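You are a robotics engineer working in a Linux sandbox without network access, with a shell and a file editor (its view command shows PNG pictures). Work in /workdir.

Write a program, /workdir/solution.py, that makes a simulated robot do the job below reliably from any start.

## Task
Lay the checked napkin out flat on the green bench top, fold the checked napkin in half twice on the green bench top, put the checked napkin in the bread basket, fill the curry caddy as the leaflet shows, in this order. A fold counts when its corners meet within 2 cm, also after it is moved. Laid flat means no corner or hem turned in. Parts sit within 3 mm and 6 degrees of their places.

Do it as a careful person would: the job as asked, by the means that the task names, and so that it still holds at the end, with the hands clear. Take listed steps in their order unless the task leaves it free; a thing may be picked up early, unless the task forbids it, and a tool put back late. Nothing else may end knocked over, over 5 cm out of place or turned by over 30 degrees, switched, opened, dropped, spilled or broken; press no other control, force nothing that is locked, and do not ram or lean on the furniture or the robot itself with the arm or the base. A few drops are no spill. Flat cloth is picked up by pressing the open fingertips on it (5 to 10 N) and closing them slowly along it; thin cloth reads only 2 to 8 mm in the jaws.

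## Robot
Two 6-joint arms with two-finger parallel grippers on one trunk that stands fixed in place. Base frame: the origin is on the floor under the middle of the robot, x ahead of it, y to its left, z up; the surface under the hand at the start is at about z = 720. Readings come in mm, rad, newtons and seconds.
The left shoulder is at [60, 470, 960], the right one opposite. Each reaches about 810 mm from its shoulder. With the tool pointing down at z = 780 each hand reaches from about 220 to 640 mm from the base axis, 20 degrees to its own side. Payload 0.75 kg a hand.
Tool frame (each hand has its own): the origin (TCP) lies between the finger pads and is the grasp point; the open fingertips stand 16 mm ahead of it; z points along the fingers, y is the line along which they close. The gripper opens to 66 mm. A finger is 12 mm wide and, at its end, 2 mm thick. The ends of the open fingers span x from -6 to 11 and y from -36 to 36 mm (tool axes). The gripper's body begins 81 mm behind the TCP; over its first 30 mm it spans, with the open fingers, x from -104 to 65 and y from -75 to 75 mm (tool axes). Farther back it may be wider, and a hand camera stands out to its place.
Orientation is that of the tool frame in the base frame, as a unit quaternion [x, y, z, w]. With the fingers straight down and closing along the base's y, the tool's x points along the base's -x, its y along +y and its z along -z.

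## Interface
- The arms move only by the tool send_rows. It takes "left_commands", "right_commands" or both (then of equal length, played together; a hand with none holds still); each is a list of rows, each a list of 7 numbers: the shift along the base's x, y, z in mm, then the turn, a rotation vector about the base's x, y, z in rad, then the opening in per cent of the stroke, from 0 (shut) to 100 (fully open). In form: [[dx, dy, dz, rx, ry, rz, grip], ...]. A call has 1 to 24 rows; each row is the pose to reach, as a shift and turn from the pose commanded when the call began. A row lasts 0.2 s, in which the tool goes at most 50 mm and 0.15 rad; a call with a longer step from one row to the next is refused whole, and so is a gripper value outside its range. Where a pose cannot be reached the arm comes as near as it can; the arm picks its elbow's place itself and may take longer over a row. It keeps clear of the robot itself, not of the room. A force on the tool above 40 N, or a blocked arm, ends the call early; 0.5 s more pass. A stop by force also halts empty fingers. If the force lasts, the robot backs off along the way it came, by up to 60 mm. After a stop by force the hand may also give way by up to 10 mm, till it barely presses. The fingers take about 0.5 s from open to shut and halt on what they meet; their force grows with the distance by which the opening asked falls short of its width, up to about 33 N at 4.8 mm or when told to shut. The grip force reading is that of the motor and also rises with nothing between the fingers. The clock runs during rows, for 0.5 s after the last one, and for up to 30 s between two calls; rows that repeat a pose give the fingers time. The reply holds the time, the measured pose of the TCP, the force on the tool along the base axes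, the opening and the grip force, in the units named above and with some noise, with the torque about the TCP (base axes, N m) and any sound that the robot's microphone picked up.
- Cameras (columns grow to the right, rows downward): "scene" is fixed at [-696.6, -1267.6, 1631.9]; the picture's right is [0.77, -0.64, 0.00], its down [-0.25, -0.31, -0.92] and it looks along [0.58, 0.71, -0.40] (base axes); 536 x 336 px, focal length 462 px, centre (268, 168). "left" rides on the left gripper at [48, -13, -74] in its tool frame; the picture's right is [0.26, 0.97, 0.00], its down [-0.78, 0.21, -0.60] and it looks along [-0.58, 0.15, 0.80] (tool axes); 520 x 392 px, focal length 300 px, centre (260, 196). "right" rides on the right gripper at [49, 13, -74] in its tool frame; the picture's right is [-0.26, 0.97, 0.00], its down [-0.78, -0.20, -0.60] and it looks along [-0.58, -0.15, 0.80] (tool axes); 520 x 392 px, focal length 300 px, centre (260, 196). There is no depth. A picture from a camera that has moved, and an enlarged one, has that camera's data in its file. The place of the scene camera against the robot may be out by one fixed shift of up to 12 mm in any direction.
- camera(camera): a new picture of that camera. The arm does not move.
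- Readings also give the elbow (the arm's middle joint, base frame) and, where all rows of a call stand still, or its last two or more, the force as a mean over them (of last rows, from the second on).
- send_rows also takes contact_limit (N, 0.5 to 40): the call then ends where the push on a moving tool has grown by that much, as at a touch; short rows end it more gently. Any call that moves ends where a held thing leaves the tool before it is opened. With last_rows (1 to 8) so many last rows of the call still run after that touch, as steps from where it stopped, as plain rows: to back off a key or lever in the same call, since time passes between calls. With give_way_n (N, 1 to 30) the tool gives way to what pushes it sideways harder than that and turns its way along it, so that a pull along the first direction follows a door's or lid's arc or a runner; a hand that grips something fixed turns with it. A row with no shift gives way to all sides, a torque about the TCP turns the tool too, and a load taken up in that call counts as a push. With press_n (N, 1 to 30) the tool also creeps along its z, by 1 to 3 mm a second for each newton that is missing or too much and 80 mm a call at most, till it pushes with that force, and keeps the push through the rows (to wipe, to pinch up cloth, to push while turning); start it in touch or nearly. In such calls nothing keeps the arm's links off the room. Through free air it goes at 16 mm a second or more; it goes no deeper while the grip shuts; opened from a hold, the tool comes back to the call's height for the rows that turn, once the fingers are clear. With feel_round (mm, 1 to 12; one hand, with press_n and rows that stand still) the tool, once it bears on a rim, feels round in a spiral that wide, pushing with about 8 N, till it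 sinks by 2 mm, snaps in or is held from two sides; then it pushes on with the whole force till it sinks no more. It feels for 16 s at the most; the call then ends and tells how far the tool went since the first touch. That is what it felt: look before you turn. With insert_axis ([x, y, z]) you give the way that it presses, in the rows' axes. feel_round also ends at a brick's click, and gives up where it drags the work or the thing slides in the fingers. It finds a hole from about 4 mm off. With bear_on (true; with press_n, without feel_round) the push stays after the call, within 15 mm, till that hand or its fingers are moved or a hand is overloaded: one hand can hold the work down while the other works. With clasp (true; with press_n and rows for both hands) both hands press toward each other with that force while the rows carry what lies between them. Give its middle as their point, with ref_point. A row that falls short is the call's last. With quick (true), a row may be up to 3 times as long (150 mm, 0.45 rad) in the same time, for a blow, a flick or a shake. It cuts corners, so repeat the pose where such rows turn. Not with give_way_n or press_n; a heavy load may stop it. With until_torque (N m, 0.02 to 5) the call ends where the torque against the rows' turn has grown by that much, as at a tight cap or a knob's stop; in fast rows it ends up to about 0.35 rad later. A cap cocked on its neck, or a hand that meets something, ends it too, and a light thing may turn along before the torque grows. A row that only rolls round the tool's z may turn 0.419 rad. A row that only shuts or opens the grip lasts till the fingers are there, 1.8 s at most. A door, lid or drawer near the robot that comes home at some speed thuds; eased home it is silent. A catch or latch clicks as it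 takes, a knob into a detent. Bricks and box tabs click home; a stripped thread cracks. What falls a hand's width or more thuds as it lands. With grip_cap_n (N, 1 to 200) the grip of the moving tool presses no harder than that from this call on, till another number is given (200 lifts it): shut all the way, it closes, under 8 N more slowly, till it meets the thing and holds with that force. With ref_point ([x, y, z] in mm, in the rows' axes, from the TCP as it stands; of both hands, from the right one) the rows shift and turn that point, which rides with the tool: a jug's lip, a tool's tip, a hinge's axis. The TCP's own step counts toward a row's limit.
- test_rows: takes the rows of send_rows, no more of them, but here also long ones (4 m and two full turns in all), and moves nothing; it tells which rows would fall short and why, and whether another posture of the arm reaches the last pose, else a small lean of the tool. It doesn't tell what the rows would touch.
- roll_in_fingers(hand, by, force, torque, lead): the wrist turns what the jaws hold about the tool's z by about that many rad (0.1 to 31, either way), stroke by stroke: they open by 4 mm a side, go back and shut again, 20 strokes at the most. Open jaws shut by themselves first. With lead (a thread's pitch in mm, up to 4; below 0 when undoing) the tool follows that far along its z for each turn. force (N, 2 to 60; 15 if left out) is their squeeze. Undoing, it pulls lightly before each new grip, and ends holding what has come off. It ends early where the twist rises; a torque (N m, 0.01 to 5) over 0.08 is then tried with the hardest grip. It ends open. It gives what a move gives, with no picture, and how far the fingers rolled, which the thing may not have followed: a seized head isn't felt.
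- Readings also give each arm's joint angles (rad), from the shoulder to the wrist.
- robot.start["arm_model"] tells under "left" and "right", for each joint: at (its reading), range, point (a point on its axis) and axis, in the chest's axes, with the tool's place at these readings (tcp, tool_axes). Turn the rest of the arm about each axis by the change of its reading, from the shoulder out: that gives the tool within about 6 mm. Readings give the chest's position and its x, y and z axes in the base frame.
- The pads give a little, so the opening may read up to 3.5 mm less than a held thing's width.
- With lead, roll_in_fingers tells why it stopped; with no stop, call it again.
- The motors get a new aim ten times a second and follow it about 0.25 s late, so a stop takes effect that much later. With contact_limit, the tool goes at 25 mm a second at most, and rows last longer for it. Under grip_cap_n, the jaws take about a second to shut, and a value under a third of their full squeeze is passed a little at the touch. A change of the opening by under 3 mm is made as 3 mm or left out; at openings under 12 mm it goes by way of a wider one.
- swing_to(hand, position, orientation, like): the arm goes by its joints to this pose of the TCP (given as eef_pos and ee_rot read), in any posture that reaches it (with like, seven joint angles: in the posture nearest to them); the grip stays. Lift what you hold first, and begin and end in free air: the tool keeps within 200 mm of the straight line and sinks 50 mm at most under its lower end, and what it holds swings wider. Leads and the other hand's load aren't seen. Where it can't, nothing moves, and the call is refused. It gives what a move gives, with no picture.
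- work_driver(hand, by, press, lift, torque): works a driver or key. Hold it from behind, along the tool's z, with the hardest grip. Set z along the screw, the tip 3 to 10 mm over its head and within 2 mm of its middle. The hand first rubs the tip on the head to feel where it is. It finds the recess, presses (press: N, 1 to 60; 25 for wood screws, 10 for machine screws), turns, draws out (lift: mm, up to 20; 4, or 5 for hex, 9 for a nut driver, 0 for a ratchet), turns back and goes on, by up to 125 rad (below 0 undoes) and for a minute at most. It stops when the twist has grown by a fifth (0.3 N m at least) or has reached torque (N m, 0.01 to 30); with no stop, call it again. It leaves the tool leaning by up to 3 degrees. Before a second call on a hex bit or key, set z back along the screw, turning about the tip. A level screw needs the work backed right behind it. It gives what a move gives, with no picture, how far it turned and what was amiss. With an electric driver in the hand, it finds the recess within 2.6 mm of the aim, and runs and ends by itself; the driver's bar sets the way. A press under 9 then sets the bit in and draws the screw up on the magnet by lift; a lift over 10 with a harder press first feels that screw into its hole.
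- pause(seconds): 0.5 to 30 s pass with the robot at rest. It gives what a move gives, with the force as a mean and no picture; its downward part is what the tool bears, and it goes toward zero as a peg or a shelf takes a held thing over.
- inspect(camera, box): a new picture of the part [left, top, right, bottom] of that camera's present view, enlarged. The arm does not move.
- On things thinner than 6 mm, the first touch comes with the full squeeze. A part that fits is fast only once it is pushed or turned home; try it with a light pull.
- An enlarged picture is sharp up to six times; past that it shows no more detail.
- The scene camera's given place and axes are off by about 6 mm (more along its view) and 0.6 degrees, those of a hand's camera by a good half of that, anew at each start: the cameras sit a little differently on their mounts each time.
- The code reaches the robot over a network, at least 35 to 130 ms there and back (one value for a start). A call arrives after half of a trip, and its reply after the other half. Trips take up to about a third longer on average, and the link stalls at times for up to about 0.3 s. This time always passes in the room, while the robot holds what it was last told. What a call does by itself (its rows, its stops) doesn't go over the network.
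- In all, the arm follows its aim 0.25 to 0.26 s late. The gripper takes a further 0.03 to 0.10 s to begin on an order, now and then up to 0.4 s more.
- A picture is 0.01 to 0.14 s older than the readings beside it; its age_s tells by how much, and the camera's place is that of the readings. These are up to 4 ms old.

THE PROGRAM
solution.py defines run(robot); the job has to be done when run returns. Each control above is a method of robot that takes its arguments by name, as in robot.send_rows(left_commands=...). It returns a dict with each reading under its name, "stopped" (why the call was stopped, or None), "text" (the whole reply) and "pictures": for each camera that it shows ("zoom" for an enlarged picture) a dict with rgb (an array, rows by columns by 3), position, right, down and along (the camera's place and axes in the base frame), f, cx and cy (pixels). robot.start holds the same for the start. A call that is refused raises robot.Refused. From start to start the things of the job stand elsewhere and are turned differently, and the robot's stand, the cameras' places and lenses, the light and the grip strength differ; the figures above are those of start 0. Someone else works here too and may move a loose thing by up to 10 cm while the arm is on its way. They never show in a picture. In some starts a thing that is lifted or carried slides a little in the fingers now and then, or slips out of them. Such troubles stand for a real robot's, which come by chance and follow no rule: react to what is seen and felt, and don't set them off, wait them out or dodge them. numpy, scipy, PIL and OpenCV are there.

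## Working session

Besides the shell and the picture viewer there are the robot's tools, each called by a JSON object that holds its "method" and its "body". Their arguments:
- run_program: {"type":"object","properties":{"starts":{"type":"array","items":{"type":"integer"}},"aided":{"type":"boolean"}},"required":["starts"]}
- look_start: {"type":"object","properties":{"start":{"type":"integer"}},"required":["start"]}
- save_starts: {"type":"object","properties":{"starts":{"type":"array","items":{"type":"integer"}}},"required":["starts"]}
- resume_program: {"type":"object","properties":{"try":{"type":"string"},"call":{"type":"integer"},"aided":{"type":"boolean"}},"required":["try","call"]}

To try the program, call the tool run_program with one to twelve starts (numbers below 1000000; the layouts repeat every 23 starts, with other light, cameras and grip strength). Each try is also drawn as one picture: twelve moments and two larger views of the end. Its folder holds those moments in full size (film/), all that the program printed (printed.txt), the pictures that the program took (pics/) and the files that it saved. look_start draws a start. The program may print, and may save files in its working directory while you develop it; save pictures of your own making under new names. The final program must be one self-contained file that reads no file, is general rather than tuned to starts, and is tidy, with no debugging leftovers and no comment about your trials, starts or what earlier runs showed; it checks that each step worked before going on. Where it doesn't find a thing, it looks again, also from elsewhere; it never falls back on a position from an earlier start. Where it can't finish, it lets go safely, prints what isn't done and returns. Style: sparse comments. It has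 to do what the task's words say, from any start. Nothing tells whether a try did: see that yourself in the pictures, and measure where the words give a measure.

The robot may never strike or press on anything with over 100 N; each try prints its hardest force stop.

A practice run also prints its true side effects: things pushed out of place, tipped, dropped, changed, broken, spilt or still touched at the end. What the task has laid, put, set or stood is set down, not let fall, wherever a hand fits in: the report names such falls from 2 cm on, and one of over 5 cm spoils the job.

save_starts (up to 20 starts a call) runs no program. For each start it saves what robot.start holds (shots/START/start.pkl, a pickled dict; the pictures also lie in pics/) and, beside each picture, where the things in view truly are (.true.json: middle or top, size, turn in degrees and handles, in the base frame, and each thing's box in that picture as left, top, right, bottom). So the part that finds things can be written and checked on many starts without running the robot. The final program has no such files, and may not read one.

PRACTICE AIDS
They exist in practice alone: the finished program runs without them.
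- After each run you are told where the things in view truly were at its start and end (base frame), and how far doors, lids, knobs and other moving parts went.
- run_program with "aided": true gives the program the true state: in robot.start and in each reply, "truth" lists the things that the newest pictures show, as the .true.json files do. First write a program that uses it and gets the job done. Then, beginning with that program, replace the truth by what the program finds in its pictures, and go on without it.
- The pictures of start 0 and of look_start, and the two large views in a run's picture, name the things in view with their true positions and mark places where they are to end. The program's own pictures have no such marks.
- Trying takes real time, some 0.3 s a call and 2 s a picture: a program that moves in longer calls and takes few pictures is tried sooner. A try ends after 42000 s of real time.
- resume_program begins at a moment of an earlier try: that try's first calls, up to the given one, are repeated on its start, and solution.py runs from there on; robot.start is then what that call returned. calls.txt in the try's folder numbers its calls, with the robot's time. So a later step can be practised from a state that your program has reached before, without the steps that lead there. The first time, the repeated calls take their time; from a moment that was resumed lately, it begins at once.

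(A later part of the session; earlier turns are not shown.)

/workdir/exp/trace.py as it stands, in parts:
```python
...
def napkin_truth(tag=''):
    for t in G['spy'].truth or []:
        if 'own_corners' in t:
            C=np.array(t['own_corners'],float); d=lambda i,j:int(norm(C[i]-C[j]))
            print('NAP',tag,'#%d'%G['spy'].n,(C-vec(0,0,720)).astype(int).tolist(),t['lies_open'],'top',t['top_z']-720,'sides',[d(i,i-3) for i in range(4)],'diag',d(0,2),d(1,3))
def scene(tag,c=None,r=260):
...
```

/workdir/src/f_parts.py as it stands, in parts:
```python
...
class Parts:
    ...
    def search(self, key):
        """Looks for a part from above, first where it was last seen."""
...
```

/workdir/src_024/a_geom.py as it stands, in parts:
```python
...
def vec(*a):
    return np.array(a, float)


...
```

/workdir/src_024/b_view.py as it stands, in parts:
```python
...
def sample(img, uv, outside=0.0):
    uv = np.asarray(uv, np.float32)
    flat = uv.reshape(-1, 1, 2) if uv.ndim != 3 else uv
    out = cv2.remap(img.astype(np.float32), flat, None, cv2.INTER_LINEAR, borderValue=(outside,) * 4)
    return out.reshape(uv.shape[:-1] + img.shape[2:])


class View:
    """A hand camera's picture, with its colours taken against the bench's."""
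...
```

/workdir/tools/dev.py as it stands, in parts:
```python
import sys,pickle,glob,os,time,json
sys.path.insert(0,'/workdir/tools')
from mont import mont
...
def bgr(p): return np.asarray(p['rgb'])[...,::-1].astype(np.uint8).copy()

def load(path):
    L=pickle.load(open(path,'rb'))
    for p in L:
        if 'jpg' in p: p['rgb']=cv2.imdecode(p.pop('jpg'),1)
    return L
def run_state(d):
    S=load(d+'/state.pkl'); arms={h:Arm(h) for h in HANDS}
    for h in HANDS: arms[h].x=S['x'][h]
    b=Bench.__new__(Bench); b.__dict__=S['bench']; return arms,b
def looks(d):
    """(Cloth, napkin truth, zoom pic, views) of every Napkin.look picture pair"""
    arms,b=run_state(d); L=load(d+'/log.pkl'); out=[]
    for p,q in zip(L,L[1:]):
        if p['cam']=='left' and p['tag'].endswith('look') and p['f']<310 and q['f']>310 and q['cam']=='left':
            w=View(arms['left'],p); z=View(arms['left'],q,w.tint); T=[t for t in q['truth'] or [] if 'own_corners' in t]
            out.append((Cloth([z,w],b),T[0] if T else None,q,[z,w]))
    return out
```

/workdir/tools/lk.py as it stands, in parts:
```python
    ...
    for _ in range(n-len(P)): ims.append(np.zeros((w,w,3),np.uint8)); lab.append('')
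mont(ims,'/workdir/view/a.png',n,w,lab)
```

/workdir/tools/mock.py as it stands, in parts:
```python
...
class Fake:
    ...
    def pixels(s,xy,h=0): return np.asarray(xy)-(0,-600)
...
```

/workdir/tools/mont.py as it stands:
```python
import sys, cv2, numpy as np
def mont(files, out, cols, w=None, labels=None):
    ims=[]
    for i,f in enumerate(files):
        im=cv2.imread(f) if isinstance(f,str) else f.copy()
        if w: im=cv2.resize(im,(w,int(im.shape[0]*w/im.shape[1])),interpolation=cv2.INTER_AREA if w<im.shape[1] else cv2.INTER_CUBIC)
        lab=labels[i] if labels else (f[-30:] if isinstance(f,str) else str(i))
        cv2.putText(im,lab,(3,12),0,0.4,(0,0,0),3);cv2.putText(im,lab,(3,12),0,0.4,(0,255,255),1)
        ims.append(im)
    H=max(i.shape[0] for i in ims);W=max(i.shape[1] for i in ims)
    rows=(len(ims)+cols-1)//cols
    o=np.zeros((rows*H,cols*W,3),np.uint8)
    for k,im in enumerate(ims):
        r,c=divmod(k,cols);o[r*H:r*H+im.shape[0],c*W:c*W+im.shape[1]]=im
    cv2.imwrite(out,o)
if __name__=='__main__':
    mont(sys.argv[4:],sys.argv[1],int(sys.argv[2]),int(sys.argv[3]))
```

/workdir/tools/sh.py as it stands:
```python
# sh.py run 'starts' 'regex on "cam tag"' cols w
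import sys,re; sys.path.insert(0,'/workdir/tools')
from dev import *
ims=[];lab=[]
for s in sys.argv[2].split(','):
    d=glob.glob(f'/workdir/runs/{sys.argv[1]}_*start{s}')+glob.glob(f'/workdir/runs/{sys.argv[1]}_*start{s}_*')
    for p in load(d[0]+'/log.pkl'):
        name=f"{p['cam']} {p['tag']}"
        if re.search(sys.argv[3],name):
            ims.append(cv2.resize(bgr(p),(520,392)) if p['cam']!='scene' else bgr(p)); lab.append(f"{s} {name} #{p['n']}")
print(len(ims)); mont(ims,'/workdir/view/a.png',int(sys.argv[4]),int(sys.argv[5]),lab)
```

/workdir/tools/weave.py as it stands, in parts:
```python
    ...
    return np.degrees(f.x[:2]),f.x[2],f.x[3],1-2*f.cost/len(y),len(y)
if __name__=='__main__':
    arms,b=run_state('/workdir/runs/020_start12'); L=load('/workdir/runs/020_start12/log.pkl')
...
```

{"method": "run_program", "body": {"starts": [11,12,13,14,15,16,17,18,19,20,21,22], "aided": true}}

```text
start 11: the program ran to its end; ended at 410 s after 261 calls; force stops 0; side effects: none; picture: runs/029_start11/film.png
truly, at the start (base frame, mm): checked napkin middle [441.0, 77.0, 740.0], its own corners [[355.0, 129.0, 721.0], [367.0, 1.0, 723.0], [521.0, -20.0, 721.0], [516.0, 198.0, 721.0]], 27% lying open; green bench top top [540.0, 63.0, 720.0], turned -90.0 degrees; roti basket top [445.0, -289.0, 724.0], turned -78.0 degrees; curry caddy middle [565.0, 319.0, 732.0], turned 59.0 degrees; yellow dhal pot middle [393.0, 512.0, 741.0], turned 108.0 degrees; yellow pot lid middle [251.0, 254.0, 732.0], turned -99.0 degrees; red curry pot middle [362.0, 237.0, 741.0], turned -79.0 degrees; red pot lid middle [256.0, 578.0, 732.0], turned 130.0 degrees; green chutney pot middle [379.0, 373.0, 741.0], turned 36.0 degrees; green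 pot lid middle [240.0, 426.0, 732.0], turned -177.0 degrees; bread basket middle [445.0, -289.0, 737.0], turned -78.0 degrees
truly, at the end (base frame, mm): checked napkin middle [453.0, -30.0, 722.0], its own corners [[537.0, 153.0, 724.0], [313.0, 81.0, 721.0], [340.0, -222.0, 725.0], [582.0, -177.0, 722.0]], 77% lying open; green bench top top [540.0, 63.0, 720.0], turned -90.0 degrees; roti basket top [444.0, -336.0, 724.0], turned -90.0 degrees; curry caddy middle [565.0, 319.0, 732.0], turned 59.0 degrees; yellow dhal pot middle [393.0, 512.0, 741.0], turned 108.0 degrees; yellow pot lid middle [251.0, 254.0, 732.0], turned -99.0 degrees; red curry pot middle [321.0, 305.0, 741.0], turned -51.0 degrees; red pot lid middle [256.0, 578.0, 732.0], turned 130.0 degrees; green chutney pot middle [379.0, 373.0, 741.0], turned 36.0 degrees; green pot lid middle [240.0, 426.0, 732.0], turned -177.0 degrees; bread basket middle [444.0, -336.0, 737.0], turned -90.0 degrees

start 12: the program ran to its end; ended at 403 s after 275 calls; force stops 0; side effects: none; picture: runs/029_start12/film.png
truly, at the start (base frame, mm): checked napkin middle [421.0, 56.0, 740.0], its own corners [[348.0, 100.0, 726.0], [387.0, -1.0, 721.0], [498.0, -22.0, 721.0], [523.0, 176.0, 721.0]], 25% lying open; green bench top top [540.0, 113.0, 720.0], turned -90.0 degrees; roti basket top [380.0, -258.0, 724.0], turned -84.0 degrees; curry caddy middle [527.0, 399.0, 732.0], turned -78.0 degrees; yellow dhal pot middle [440.0, 594.0, 741.0], turned -74.0 degrees; yellow pot lid middle [252.0, 349.0, 732.0], turned -94.0 degrees; red curry pot middle [335.0, 311.0, 741.0], turned 34.0 degrees; red pot lid middle [415.0, 510.0, 732.0], turned -71.0 degrees; green chutney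 pot middle [263.0, 616.0, 741.0], turned 125.0 degrees; green pot lid middle [353.0, 393.0, 732.0], turned 0.0 degrees; bread basket middle [380.0, -258.0, 737.0], turned -84.0 degrees; leaflet middle [723.0, 375.0, 853.0], turned -86.0 degrees
truly, at the end (base frame, mm): checked napkin middle [350.0, 6.0, 723.0], its own corners [[242.0, -150.0, 736.0], [485.0, -164.0, 727.0], [513.0, 164.0, 721.0], [228.0, 169.0, 721.0]], 79% lying open; green bench top top [540.0, 113.0, 720.0], turned -90.0 degrees; roti basket top [381.0, -316.0, 724.0], turned -89.0 degrees; curry caddy middle [527.0, 399.0, 732.0], turned -78.0 degrees; yellow dhal pot middle [440.0, 594.0, 741.0], turned -74.0 degrees; yellow pot lid middle [252.0, 349.0, 732.0], turned -94.0 degrees; red curry pot middle [335.0, 311.0, 741.0], turned 34.0 degrees; red pot lid middle [415.0, 510.0, 732.0], turned -71.0 degrees; green chutney pot middle [263.0, 616.0, 741.0], turned 125.0 degrees; green pot lid middle [353.0, 393.0, 732.0], turned 0.0 degrees; bread basket middle [381.0, -316.0, 737.0], turned -89.0 degrees

start 13: the program ran to its end; ended at 384 s after 266 calls; force stops 0; side effects: none; picture: runs/029_start13/film.png
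truly, at the start (base frame, mm): checked napkin middle [422.0, 36.0, 740.0], its own corners [[348.0, 83.0, 722.0], [378.0, -24.0, 721.0], [513.0, -48.0, 722.0], [448.0, 93.0, 726.0]], 20% lying open; green bench top top [590.0, 63.0, 720.0], turned -90.0 degrees; roti basket top [504.0, -293.0, 724.0], turned -102.0 degrees; curry caddy middle [586.0, 457.0, 732.0], turned 27.0 degrees; yellow dhal pot middle [406.0, 404.0, 741.0], turned -88.0 degrees; yellow pot lid middle [315.0, 218.0, 732.0], turned -21.0 degrees; red curry pot middle [422.0, 227.0, 741.0], turned -62.0 degrees; red pot lid middle [524.0, 292.0, 732.0], turned -27.0 degrees; green chutney pot middle [360.0, 493.0, 741.0], turned 77.0 degrees; green pot lid middle [307.0, 370.0, 732.0], turned -111.0 degrees; bread basket middle [504.0, -293.0, 737.0], turned -102.0 degrees
truly, at the end (base frame, mm): checked napkin middle [386.0, -125.0, 731.0], its own corners [[448.0, -26.0, 738.0], [427.0, -37.0, 729.0], [426.0, -21.0, 731.0], [411.0, -21.0, 725.0]], 25% lying open; green bench top top [590.0, 63.0, 720.0], turned -90.0 degrees; roti basket top [369.0, -133.0, 724.0], turned -77.0 degrees; curry caddy middle [586.0, 457.0, 732.0], turned 27.0 degrees; yellow dhal pot middle [406.0, 404.0, 741.0], turned -88.0 degrees; yellow pot lid middle [296.0, 276.0, 732.0], turned -16.0 degrees; red curry pot middle [430.0, 276.0, 741.0], turned -56.0 degrees; red pot lid middle [524.0, 292.0, 732.0], turned -27.0 degrees; green chutney pot middle [360.0, 493.0, 741.0], turned 77.0 degrees; green pot lid middle [307.0, 370.0, 732.0], turned -111.0 degrees; bread basket middle [369.0, -133.0, 737.0], turned -77.0 degrees
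truly, parts that move: desk fan speed dial turns from 0 (shut) to 120 (open) degrees: 0 at the start, 0 to 0 on the way, 0 at the end

start 14: the program ran to its end; ended at 403 s after 278 calls; force stops 0; side effects: none; picture: runs/029_start14/film.png
truly, at the start (base frame, mm): checked napkin middle [444.0, 84.0, 739.0], its own corners [[344.0, 72.0, 721.0], [437.0, 39.0, 721.0], [572.0, 77.0, 721.0], [441.0, 241.0, 721.0]], 29% lying open; green bench top top [540.0, 113.0, 720.0], turned -90.0 degrees; roti basket top [435.0, -245.0, 724.0], turned -100.0 degrees; curry caddy middle [511.0, 414.0, 732.0], turned -44.0 degrees; yellow dhal pot middle [360.0, 392.0, 741.0], turned -86.0 degrees; yellow pot lid middle [370.0, 599.0, 732.0], turned -108.0 degrees; red curry pot middle [330.0, 315.0, 741.0], turned -3.0 degrees; red pot lid middle [269.0, 491.0, 732.0], turned -103.0 degrees; green chutney pot middle [275.0, 409.0, 741.0], turned 31.0 degrees; green pot lid middle [240.0, 595.0, 732.0], turned 179.0 degrees; bread basket middle [435.0, -245.0, 737.0], turned -100.0 degrees
truly, at the end (base frame, mm): checked napkin middle [379.0, 33.0, 722.0], its own corners [[244.0, -150.0, 721.0], [503.0, -107.0, 721.0], [446.0, 211.0, 721.0], [231.0, 179.0, 721.0]], 82% lying open; green bench top top [540.0, 113.0, 720.0], turned -90.0 degrees; roti basket top [432.0, -312.0, 724.0], turned -90.0 degrees; curry caddy middle [511.0, 414.0, 732.0], turned -44.0 degrees; yellow dhal pot middle [360.0, 392.0, 741.0], turned -86.0 degrees; yellow pot lid middle [370.0, 599.0, 732.0], turned -108.0 degrees; red curry pot middle [330.0, 315.0, 741.0], turned -3.0 degrees; red pot lid middle [269.0, 491.0, 732.0], turned -103.0 degrees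; green chutney pot middle [275.0, 409.0, 741.0], turned 31.0 degrees; green pot lid middle [240.0, 595.0, 732.0], turned 179.0 degrees; bread basket middle [432.0, -312.0, 737.0], turned -90.0 degrees

start 15: the program ran to its end; ended at 411 s after 260 calls; force stops 0; side effects: none; picture: runs/029_start15/film.png
truly, at the start (base frame, mm): checked napkin middle [417.0, 25.0, 741.0], its own corners [[340.0, 77.0, 728.0], [377.0, -19.0, 721.0], [483.0, -56.0, 721.0], [509.0, 160.0, 721.0]], 30% lying open; green bench top top [590.0, 63.0, 720.0], turned -90.0 degrees; roti basket top [391.0, -292.0, 724.0], turned -92.0 degrees; curry caddy middle [578.0, 435.0, 732.0], turned 117.0 degrees; yellow dhal pot middle [316.0, 308.0, 741.0], turned -170.0 degrees; yellow pot lid middle [408.0, 411.0, 732.0], turned 48.0 degrees; red curry pot middle [395.0, 321.0, 741.0], turned -175.0 degrees; red pot lid middle [295.0, 389.0, 732.0], turned -112.0 degrees; green chutney pot middle [429.0, 516.0, 741.0], turned -70.0 degrees; green pot lid middle [315.0, 481.0, 732.0], turned 115.0 degrees; bread basket middle [391.0, -292.0, 737.0], turned -92.0 degrees
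truly, at the end (base frame, mm): checked napkin middle [434.0, 23.0, 723.0], its own corners [[541.0, -130.0, 721.0], [574.0, 182.0, 743.0], [260.0, 177.0, 721.0], [288.0, -152.0, 721.0]], 88% lying open; green bench top top [590.0, 63.0, 720.0], turned -90.0 degrees; roti basket top [391.0, -315.0, 724.0], turned -91.0 degrees; curry caddy middle [578.0, 435.0, 732.0], turned 117.0 degrees; yellow dhal pot middle [316.0, 308.0, 741.0], turned -170.0 degrees; yellow pot lid middle [408.0, 411.0, 732.0], turned 48.0 degrees; red curry pot middle [395.0, 321.0, 741.0], turned -175.0 degrees; red pot lid middle [295.0, 389.0, 732.0], turned -112.0 degrees; green chutney pot middle [429.0, 516.0, 741.0], turned -70.0 degrees; green pot lid middle [315.0, 481.0, 732.0], turned 115.0 degrees; bread basket middle [391.0, -315.0, 737.0], turned -91.0 degrees
truly, parts that move: desk fan speed dial turns from 0 (shut) to 120 (open) degrees: 0 at the start, 0 to 0 on the way, 0 at the end

start 16: the program ran to its end; ended at 403 s after 277 calls; force stops 0; side effects: none; picture: runs/029_start16/film.png
truly, at the start (base frame, mm): checked napkin middle [477.0, 113.0, 741.0], its own corners [[371.0, 119.0, 721.0], [460.0, 41.0, 721.0], [589.0, 85.0, 721.0], [442.0, 146.0, 749.0]], 21% lying open; green bench top top [590.0, 63.0, 720.0], turned -90.0 degrees; roti basket top [384.0, -219.0, 724.0], turned -87.0 degrees; curry caddy middle [553.0, 450.0, 732.0], turned 70.0 degrees; yellow dhal pot middle [383.0, 503.0, 741.0], turned 89.0 degrees; yellow pot lid middle [294.0, 193.0, 732.0], turned -153.0 degrees; red curry pot middle [468.0, 244.0, 741.0], turned 28.0 degrees; red pot lid middle [284.0, 468.0, 732.0], turned -31.0 degrees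; green chutney pot middle [417.0, 400.0, 741.0], turned 51.0 degrees; green pot lid middle [326.0, 353.0, 732.0], turned -74.0 degrees; bread basket middle [384.0, -219.0, 737.0], turned -87.0 degrees; leaflet middle [763.0, 362.0, 853.0], turned -90.0 degrees
truly, at the end (base frame, mm): checked napkin middle [388.0, 45.0, 723.0], its own corners [[264.0, -146.0, 721.0], [543.0, -72.0, 721.0], [499.0, 238.0, 722.0], [256.0, 181.0, 726.0]], 85% lying open; green bench top top [590.0, 63.0, 720.0], turned -90.0 degrees; roti basket top [385.0, -307.0, 724.0], turned -90.0 degrees; curry caddy middle [553.0, 450.0, 732.0], turned 70.0 degrees; yellow dhal pot middle [383.0, 503.0, 741.0], turned 89.0 degrees; yellow pot lid middle [555.0, 268.0, 732.0], turned -125.0 degrees; red curry pot middle [462.0, 274.0, 741.0], turned 29.0 degrees; red pot lid middle [284.0, 468.0, 732.0], turned -31.0 degrees; green chutney pot middle [417.0, 400.0, 741.0], turned 51.0 degrees; green pot lid middle [326.0, 353.0, 732.0], turned -74.0 degrees; bread basket middle [385.0, -307.0, 737.0], turned -90.0 degrees
truly, parts that move: desk fan speed dial turns from 0 (shut) to 120 (open) degrees: 0 at the start, 0 to 0 on the way, 0 at the end

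start 17: the program ran to its end; ended at 402 s after 258 calls; force stops 0; side effects: roti napkin is still touched; picture: runs/029_start17/film.png
truly, at the start (base frame, mm): checked napkin middle [428.0, 78.0, 739.0], its own corners [[343.0, 131.0, 721.0], [391.0, 30.0, 721.0], [508.0, 20.0, 721.0], [462.0, 233.0, 721.0]], 28% lying open; green bench top top [590.0, 63.0, 720.0], turned -90.0 degrees; roti basket top [422.0, -222.0, 724.0], turned -116.0 degrees; curry caddy middle [499.0, 390.0, 732.0], turned 105.0 degrees; yellow dhal pot middle [395.0, 368.0, 741.0], turned -89.0 degrees; yellow pot lid middle [321.0, 182.0, 732.0], turned 9.0 degrees; red curry pot middle [316.0, 362.0, 741.0], turned 99.0 degrees; red pot lid middle [361.0, 532.0, 732.0], turned -143.0 degrees; green chutney pot middle [392.0, 447.0, 741.0], turned -83.0 degrees; green pot lid middle [305.0, 446.0, 732.0], turned 104.0 degrees; bread basket middle [422.0, -222.0, 737.0], turned -116.0 degrees; leaflet middle [734.0, 331.0, 853.0], turned -84.0 degrees
truly, at the end (base frame, mm): checked napkin middle [423.0, -9.0, 726.0], its own corners [[284.0, -177.0, 721.0], [498.0, -129.0, 724.0], [595.0, 132.0, 723.0], [273.0, 159.0, 721.0]], 86% lying open; green bench top top [590.0, 63.0, 720.0], turned -90.0 degrees; roti basket top [420.0, -313.0, 724.0], turned -92.0 degrees; curry caddy middle [499.0, 390.0, 732.0], turned 105.0 degrees; yellow dhal pot middle [395.0, 368.0, 741.0], turned -89.0 degrees; yellow pot lid middle [305.0, 283.0, 732.0], turned 9.0 degrees; red curry pot middle [316.0, 362.0, 741.0], turned 99.0 degrees; red pot lid middle [361.0, 532.0, 732.0], turned -143.0 degrees; green chutney pot middle [392.0, 447.0, 741.0], turned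 -83.0 degrees; green pot lid middle [305.0, 446.0, 732.0], turned 104.0 degrees; bread basket middle [420.0, -313.0, 737.0], turned -92.0 degrees; leaflet middle [734.0, 331.0, 853.0], turned -84.0 degrees
truly, parts that move: desk fan speed dial turns from 0 (shut) to 120 (open) degrees: 0 at the start, 0 to 0 on the way, 0 at the end
EXCEPTION

start 18: the program ran to its end; ended at 470 s after 310 calls; force stops 0; side effects: none; picture: runs/029_start18/film.png
truly, at the start (base frame, mm): checked napkin middle [493.0, 141.0, 740.0], its own corners [[403.0, 131.0, 728.0], [498.0, 75.0, 721.0], [591.0, 96.0, 721.0], [465.0, 304.0, 721.0]], 30% lying open; green bench top top [590.0, 163.0, 720.0], turned -90.0 degrees; roti basket top [410.0, -184.0, 724.0], turned -91.0 degrees; curry caddy middle [586.0, 487.0, 732.0], turned 136.0 degrees; yellow dhal pot middle [416.0, 505.0, 741.0], turned -100.0 degrees; yellow pot lid middle [340.0, 276.0, 732.0], turned -6.0 degrees; red curry pot middle [293.0, 561.0, 741.0], turned -33.0 degrees; red pot lid middle [419.0, 430.0, 732.0], turned -171.0 degrees; green chutney pot middle [498.0, 666.0, 741.0], turned 74.0 degrees; green pot lid middle [296.0, 387.0, 732.0], turned -121.0 degrees; bread basket middle [410.0, -184.0, 737.0], turned -91.0 degrees
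truly, at the end (base frame, mm): checked napkin middle [381.0, 108.0, 727.0], its own corners [[459.0, 202.0, 727.0], [458.0, 159.0, 721.0], [407.0, 169.0, 721.0], [392.0, 181.0, 721.0]], 26% lying open; green bench top top [590.0, 163.0, 720.0], turned -90.0 degrees; roti basket top [367.0, -130.0, 724.0], turned -76.0 degrees; curry caddy middle [586.0, 487.0, 732.0], turned 136.0 degrees; yellow pot lid middle [335.0, 296.0, 732.0], turned -2.0 degrees; red curry pot middle [293.0, 561.0, 741.0], turned -33.0 degrees; red pot lid middle [419.0, 430.0, 732.0], turned -171.0 degrees; green chutney pot middle [498.0, 666.0, 741.0], turned 74.0 degrees; green pot lid middle [296.0, 387.0, 732.0], turned -121.0 degrees; bread basket middle [367.0, -130.0, 737.0], turned -76.0 degrees
EXCEPTION

start 19: the program ran to its end; ended at 423 s after 268 calls; force stops 0; side effects: none; picture: runs/029_start19/film.png
truly, at the start (base frame, mm): checked napkin middle [398.0, 19.0, 739.0], its own corners [[322.0, 75.0, 722.0], [355.0, -36.0, 721.0], [494.0, -34.0, 721.0], [452.0, 151.0, 721.0]], 27% lying open; green bench top top [590.0, 63.0, 720.0], turned -90.0 degrees; roti basket top [471.0, -312.0, 724.0], turned -96.0 degrees; curry caddy middle [563.0, 338.0, 732.0], turned -142.0 degrees; yellow dhal pot middle [376.0, 440.0, 741.0], turned -97.0 degrees; yellow pot lid middle [290.0, 514.0, 732.0], turned 95.0 degrees; red curry pot middle [371.0, 572.0, 741.0], turned 58.0 degrees; red pot lid middle [492.0, 532.0, 732.0], turned -15.0 degrees; green chutney pot middle [296.0, 390.0, 741.0], turned -19.0 degrees; green pot lid middle [360.0, 160.0, 732.0], turned 96.0 degrees
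truly, at the end (base frame, mm): checked napkin middle [383.0, 1.0, 724.0], its own corners [[530.0, 140.0, 721.0], [255.0, 170.0, 731.0], [251.0, -137.0, 721.0], [470.0, -146.0, 721.0]], 81% lying open; green bench top top [590.0, 63.0, 720.0], turned -90.0 degrees; roti basket top [471.0, -312.0, 724.0], turned -96.0 degrees; curry caddy middle [563.0, 338.0, 732.0], turned -142.0 degrees; yellow dhal pot middle [376.0, 440.0, 741.0], turned -97.0 degrees; yellow pot lid middle [290.0, 514.0, 732.0], turned 95.0 degrees; red curry pot middle [371.0, 572.0, 741.0], turned 58.0 degrees; red pot lid middle [492.0, 532.0, 732.0], turned -15.0 degrees; green chutney pot middle [296.0, 390.0, 741.0], turned -19.0 degrees; green pot lid middle [301.0, 284.0, 732.0], turned 101.0 degrees; bread basket middle [471.0, -312.0, 737.0], turned -96.0 degrees

start 20: the program ran to its end; ended at 473 s after 308 calls; force stops 0; side effects: roti basket is still touched; picture: runs/029_start20/film.png
truly, at the start (base frame, mm): checked napkin middle [358.0, 21.0, 743.0], its own corners [[264.0, 54.0, 730.0], [312.0, -70.0, 721.0], [444.0, -46.0, 721.0], [341.0, 103.0, 722.0]], 22% lying open; green bench top top [540.0, 63.0, 720.0], turned -90.0 degrees; roti basket top [452.0, -231.0, 724.0], turned -106.0 degrees; curry caddy middle [542.0, 438.0, 732.0], turned 50.0 degrees; yellow dhal pot middle [278.0, 556.0, 741.0], turned -62.0 degrees; yellow pot lid middle [250.0, 406.0, 732.0], turned -116.0 degrees; red curry pot middle [368.0, 531.0, 741.0], turned -14.0 degrees; red pot lid middle [319.0, 298.0, 732.0], turned 83.0 degrees; green chutney pot middle [316.0, 174.0, 741.0], turned -94.0 degrees; green pot lid middle [460.0, 279.0, 732.0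], turned -32.0 degrees; bread basket middle [452.0, -231.0, 737.0], turned -106.0 degrees; leaflet middle [764.0, 380.0, 853.0], turned -87.0 degrees
truly, at the end (base frame, mm): checked napkin middle [383.0, 111.0, 726.0], its own corners [[436.0, 185.0, 721.0], [435.0, 189.0, 721.0], [459.0, 202.0, 721.0], [471.0, 179.0, 721.0]], 27% lying open; green bench top top [540.0, 63.0, 720.0], turned -90.0 degrees; roti basket top [372.0, -128.0, 725.0], turned -78.0 degrees; curry caddy middle [542.0, 438.0, 732.0], turned 50.0 degrees; yellow dhal pot middle [278.0, 556.0, 741.0], turned -62.0 degrees; yellow pot lid middle [250.0, 406.0, 732.0], turned -116.0 degrees; red curry pot middle [368.0, 531.0, 741.0], turned -14.0 degrees; red pot lid middle [319.0, 298.0, 732.0], turned 83.0 degrees; green chutney pot middle [390.0, 346.0, 741.0], turned -66.0 degrees; green pot lid middle [460.0, 279.0, 732.0], turned -32.0 degrees; bread basket middle [372.0, -128.0, 738.0], turned -78.0 degrees
EXCEPTION

start 21: the program ran to its end; ended at 402 s after 284 calls; force stops 0; side effects: none; picture: runs/029_start21/film.png
truly, at the start (base frame, mm): checked napkin middle [477.0, 106.0, 740.0], its own corners [[397.0, 146.0, 721.0], [435.0, 16.0, 721.0], [547.0, 39.0, 721.0], [539.0, 266.0, 721.0]], 30% lying open; green bench top top [590.0, 113.0, 720.0], turned -90.0 degrees; roti basket top [405.0, -251.0, 724.0], turned -82.0 degrees; curry caddy middle [482.0, 464.0, 732.0], turned -90.0 degrees; yellow dhal pot middle [583.0, 466.0, 741.0], turned 73.0 degrees; yellow pot lid middle [352.0, 455.0, 732.0], turned -13.0 degrees; red curry pot middle [390.0, 240.0, 741.0], turned -107.0 degrees; red pot lid middle [314.0, 572.0, 732.0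], turned 141.0 degrees; green chutney pot middle [411.0, 623.0, 741.0], turned 88.0 degrees; green pot lid middle [310.0, 194.0, 732.0], turned 88.0 degrees; bread basket middle [405.0, -251.0, 737.0], turned -82.0 degrees; leaflet middle [755.0, 383.0, 853.0], turned -96.0 degrees
truly, at the end (base frame, mm): checked napkin middle [410.0, 31.0, 723.0], its own corners [[257.0, -139.0, 721.0], [243.0, 182.0, 721.0], [570.0, 199.0, 722.0], [515.0, -122.0, 721.0]], 89% lying open; green bench top top [590.0, 113.0, 720.0], turned -90.0 degrees; roti basket top [404.0, -314.0, 724.0], turned -89.0 degrees; curry caddy middle [482.0, 464.0, 732.0], turned -90.0 degrees; yellow dhal pot middle [583.0, 466.0, 741.0], turned 73.0 degrees; yellow pot lid middle [352.0, 455.0, 732.0], turned -13.0 degrees; red curry pot middle [340.0, 308.0, 741.0], turned -125.0 degrees; red pot lid middle [314.0, 572.0, 732.0], turned 141.0 degrees; green chutney pot middle [411.0, 623.0, 741.0], turned 88.0 degrees; green pot lid middle [436.0, 285.0, 732.0], turned 110.0 degrees; bread basket middle [404.0, -314.0, 737.0], turned -89.0 degrees

start 22: the program ran to its end; ended at 284 s after 218 calls; force stops 0; side effects: none; picture: runs/029_start22/film.png
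truly, at the start (base frame, mm): checked napkin middle [428.0, 50.0, 740.0], its own corners [[348.0, 107.0, 721.0], [389.0, 1.0, 721.0], [487.0, -31.0, 721.0], [532.0, 152.0, 746.0]], 26% lying open; green bench top top [590.0, 63.0, 720.0], turned -90.0 degrees; roti basket top [434.0, -269.0, 724.0], turned -64.0 degrees; curry caddy middle [612.0, 336.0, 732.0], turned 63.0 degrees; yellow dhal pot middle [353.0, 403.0, 741.0], turned -74.0 degrees; yellow pot lid middle [290.0, 171.0, 732.0], turned -102.0 degrees; red curry pot middle [378.0, 242.0, 741.0], turned -101.0 degrees; red pot lid middle [404.0, 571.0, 732.0], turned -51.0 degrees; green chutney pot middle [475.0, 250.0, 741.0], turned 160.0 degrees; green pot lid middle [314.0, 527.0, 732.0], turned 61.0 degrees; bread basket middle [434.0, -269.0, 737.0], turned -64.0 degrees
truly, at the end (base frame, mm): checked napkin middle [380.0, -140.0, 734.0], its own corners [[486.0, -222.0, 768.0], [487.0, -212.0, 748.0], [421.0, -9.0, 741.0], [377.0, -35.0, 725.0]], 32% lying open; green bench top top [590.0, 63.0, 720.0], turned -90.0 degrees; roti basket top [374.0, -130.0, 724.0], turned -76.0 degrees; curry caddy middle [612.0, 336.0, 732.0], turned 63.0 degrees; yellow dhal pot middle [353.0, 403.0, 741.0], turned -74.0 degrees; yellow pot lid middle [382.0, 319.0, 732.0], turned -72.0 degrees; red curry pot middle [307.0, 312.0, 744.0], turned -93.0 degrees; red pot lid middle [404.0, 571.0, 732.0], turned -51.0 degrees; green chutney pot middle [475.0, 250.0, 741.0], turned 160.0 degrees; green pot lid middle [314.0, 527.0, 732.0], turned 61.0 degrees; bread basket middle [374.0, -130.0, 737.0], turned -76.0 degrees
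```

```bash
cd /workdir; for s in 11 12 13 14 15 16 17 18 19 20 21 22; do echo -n "$s: "; grep -E "^NAP look|VARIANT|first_fold #|second_fold #|stow #| pull #|drop #" runs/029_start$s/log.txt | python3 -c "
import sys,re
o=[]
for l in sys.stdin:
    if 'VARIANT' in l:
        m=re.search(r\"tilt': ([\d.]+), 'back': (\d+)} way (\S+)\",l); o.append('[%s%s%s]'%('T' if float(m[1]) else 'v',m[2],'+' if float(m[3])>0 else '-'))
    elif 'NAP' in l: o.append(re.search(r'\]\] ([\d.]+)',l)[1])
    else: o.append(l.split()[0])
print(' '.join(o))"; done; tail -n 12 runs/029_start17/log.txt | cut -c1-220
```

```text
11: 0.27 0.27 [T15-] 0.4 [v15+] 0.51 [T6-] 0.86 [T15+] 0.86 [v15-] 0.85 [T6+] 0.8 [T15-] 0.84 [v15+] 0.77
12: 0.25 [v15-] 0.46 [T6+] 0.83 [T15-] 0.82 [v15+] 0.84 [T6-] 0.9 [T15+] 0.68 [v15-] 0.92 [T6+] 0.85 [T15-] 0.79
13: 0.2 0.2 drop pull 0.2 drop pull 0.21 [v15+] 0.4 [T6-] 0.87 [T15-] 0.97 first_fold 0.51 second_fold 0.24 stow
14: 0.29 [T15-] 0.62 [v15+] 0.8 [T6-] 0.86 [T15+] 0.89 [v15-] 0.88 [T6+] 0.7 [T15-] 0.81 [v15+] 0.77 [T6-] 0.82
15: 0.3 [v15-] 0.33 [T6+] 0.64 [T15-] 0.63 [v15+] 0.79 [T6-] 0.87 [T15+] 0.81 [v15-] 0.85 [T6-] 0.82 [T15+] 0.88
16: 0.21 drop pull 0.24 0.24 [T6-] 0.38 [T15+] 0.58 [v15-] 0.95 [T6+] 0.89 [T15-] 0.91 [v15+] 0.75 [T6-] 0.85
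17: 0.28 0.28 [T15-] 0.55 drop 0.57 [T6+] 0.84 [T15-] 0.93 [v15+] 0.95 [T6-] 0.77 [T15-] 0.71 [v15+] 0.96 first_fold
18: 0.3 0.3 drop pull 0.3 [T6-] 0.49 [T15+] 0.78 [v15-] 0.76 [T6+] 0.96 [T15-] 0.76 [v15+] 0.84 [T6-] 0.97 first_fold 0.5 second_fold 0.26
19: 0.27 0.27 [T6-] 0.48 [T15+] 0.93 [v15-] 0.89 [T6+] 0.85 [T15-] 0.88 [v15+] 0.74 [T6-] 0.82 [T15-] 0.83 [v15-] 0.81
20: 0.22 0.22 [T15-] 0.28 [v15-] 0.28 [T6+] 0.41 [T15-] 0.43 [v15+] 0.51 [T6-] 0.92 [T15+] 0.94 first_fold 0.49 second_fold 0.27
21: 0.3 0.3 [v15-] 0.35 [T6+] 0.67 [T15-] 0.81 [v15+] 0.84 [T6-] 0.93 [T15+] 0.9 [v15-] 0.89 [T6-] 0.89
22: 0.26 0.26 [T6+] 0.8 [T15+] 0.97 first_fold 0.51 second_fold 0.3 stow
    hold.pinch(cloth)
    ~~~~~~~~~~^^^^^^^
  File "solution.py", line 1650, in w
    try: r=f(self,*a,**k); return r
           ~^^^^^^^^^^^^^
  File "solution.py", line 1380, in pinch
    self.check()
    ~~~~~~~~~~^^
  File "solution.py", line 1326, in check
    raise Slipped
<run_path>.Slipped
END t=402 real 4037
```

```bash
cd /workdir && cat > tools/ov.py <<'E'
# ov.py RUN 'starts' [first look index] : rectified overhead looks, one row per start (up = +x, left = +y)
import sys,re; sys.path.insert(0,'/workdir/tools')
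from dev import *
W=int(os.environ.get('W',190)); R=215
def rectified(views,c,W,R=R):
    g=np.dstack(np.meshgrid(np.linspace(c[0]+R,c[0]-R,2*W),np.linspace(c[1]+R,c[1]-R,2*W),indexing='ij')); out=np.zeros((2*W,2*W,3),np.uint8)
    for v,p in views[::-1]:
        uv=v.pixels(g,2); ok=(uv[...,0]>0)&(uv[...,0]<519)&(uv[...,1]>0)&(uv[...,1]<391); out[ok]=sample(bgr(p),uv)[ok]
    return cv2.resize(out,(W,W),interpolation=cv2.INTER_AREA)
def pairs(d):
    arms,b=run_state(d); L=load(d+'/log.pkl'); out=[]; last=-9
    for p,q in zip(L,L[1:]):
        if p['cam']=='left' and p['tag'].endswith('look') and p['f']<310 and q['f']>310 and q['cam']=='left':
            if q['n']-last>4:
                w=View(arms['left'],p); z=View(arms['left'],q,w.tint); T=[t for t in q['truth'] or [] if 'own_corners' in t]
                out.append(([(z,q),(w,p)],T[0] if T else None,q['n']))
            last=q['n']
    return out
if __name__=='__main__':
  rows=[]
  for s in sys.argv[2].split(','):
    d=glob.glob(f'/workdir/runs/{sys.argv[1]}_*start{s}')[0]; log=open(d+'/log.txt').read().split('\n'); ims=[]
    ev=[(int(re.search(r'#\d+-(\d+)',l)[1]),l.split()[0]+('+' if l.split('->')[0].strip().endswith(' 1.00)') else '-' if '-1.00)' in l else '')) for l in log if re.match(r' \w+ #',l) and not l.startswith(' look')]
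    for views,T,n in pairs(d):
        if T is None or T['lies_open']<float(os.environ.get('MIN',.0)): continue
        c=vec(410,20) if not os.environ.get('CEN') else np.array(T['centre'][:2]); im=rectified(views,c,W,int(os.environ.get('R',R))); r=int(os.environ.get('R',R))
        for k in T['own_corners']: cv2.circle(im,(int((c[1]+r-k[1])/2/r*W),int((c[0]+r-k[0])/2/r*W)),2,(255,0,0),-1)
        e=[x for m,x in ev if m<n]
        cv2.putText(im,f"{s} #{n} {T['lies_open']} {e[-1][:9] if e else ''}",(2,11),0,.4,(0,255,255),1); ims.append(im)
    rows.append(ims)
  n=int(os.environ.get('N',max(map(len,rows))))
  rows=[r[i:i+n] for r in rows for i in range(0,len(r),n)]
  cv2.imwrite('/workdir/view/a.png',np.vstack([np.hstack(r+[np.zeros((W,W,3),np.uint8)]*(n-len(r))) for r in rows]))
E
MIN=.6 W=200 python3 tools/ov.py 029 11,12,14,15,16,19
```

```text
(no output)
```

View /workdir/view/a.png

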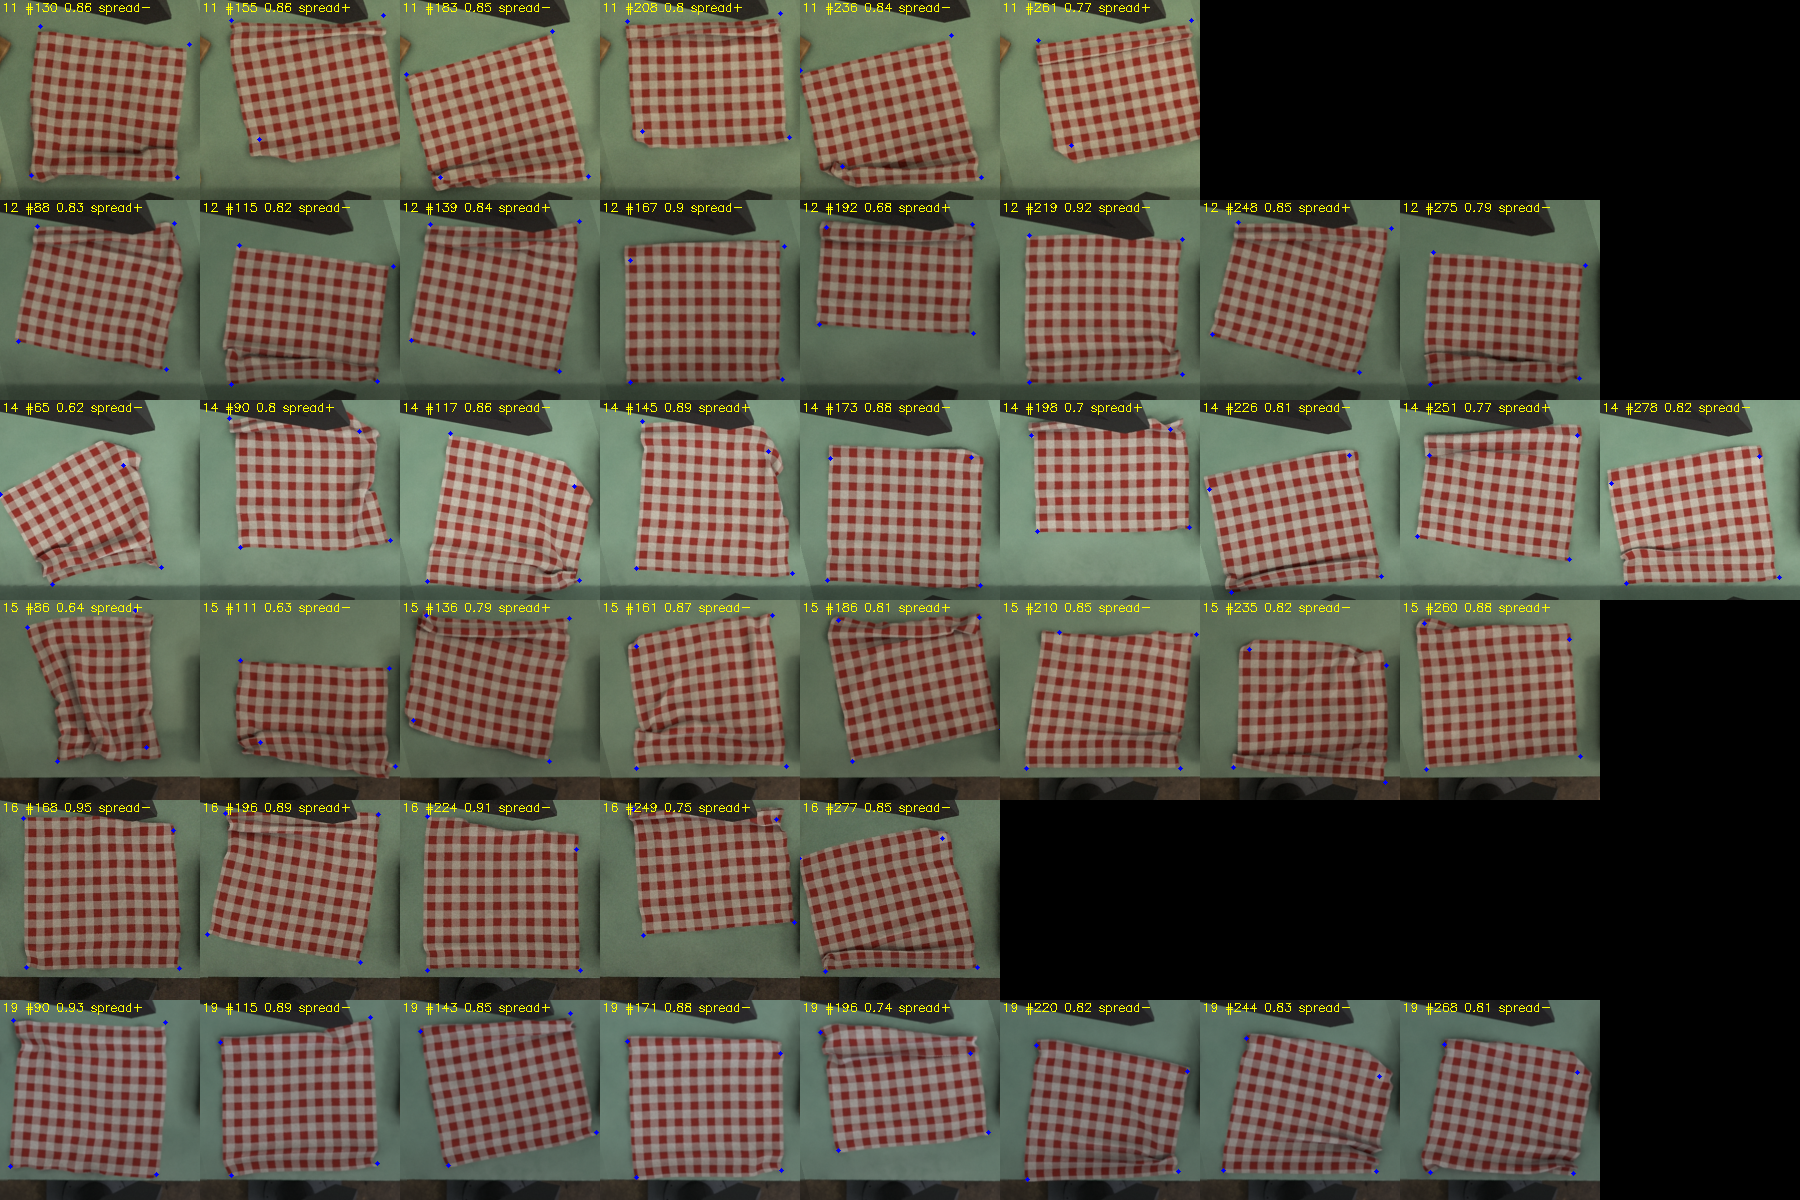

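```bash
cd /workdir && python3 tools/sh.py 029 12 'low|scene hang$' 6 300
```

```text
27
```

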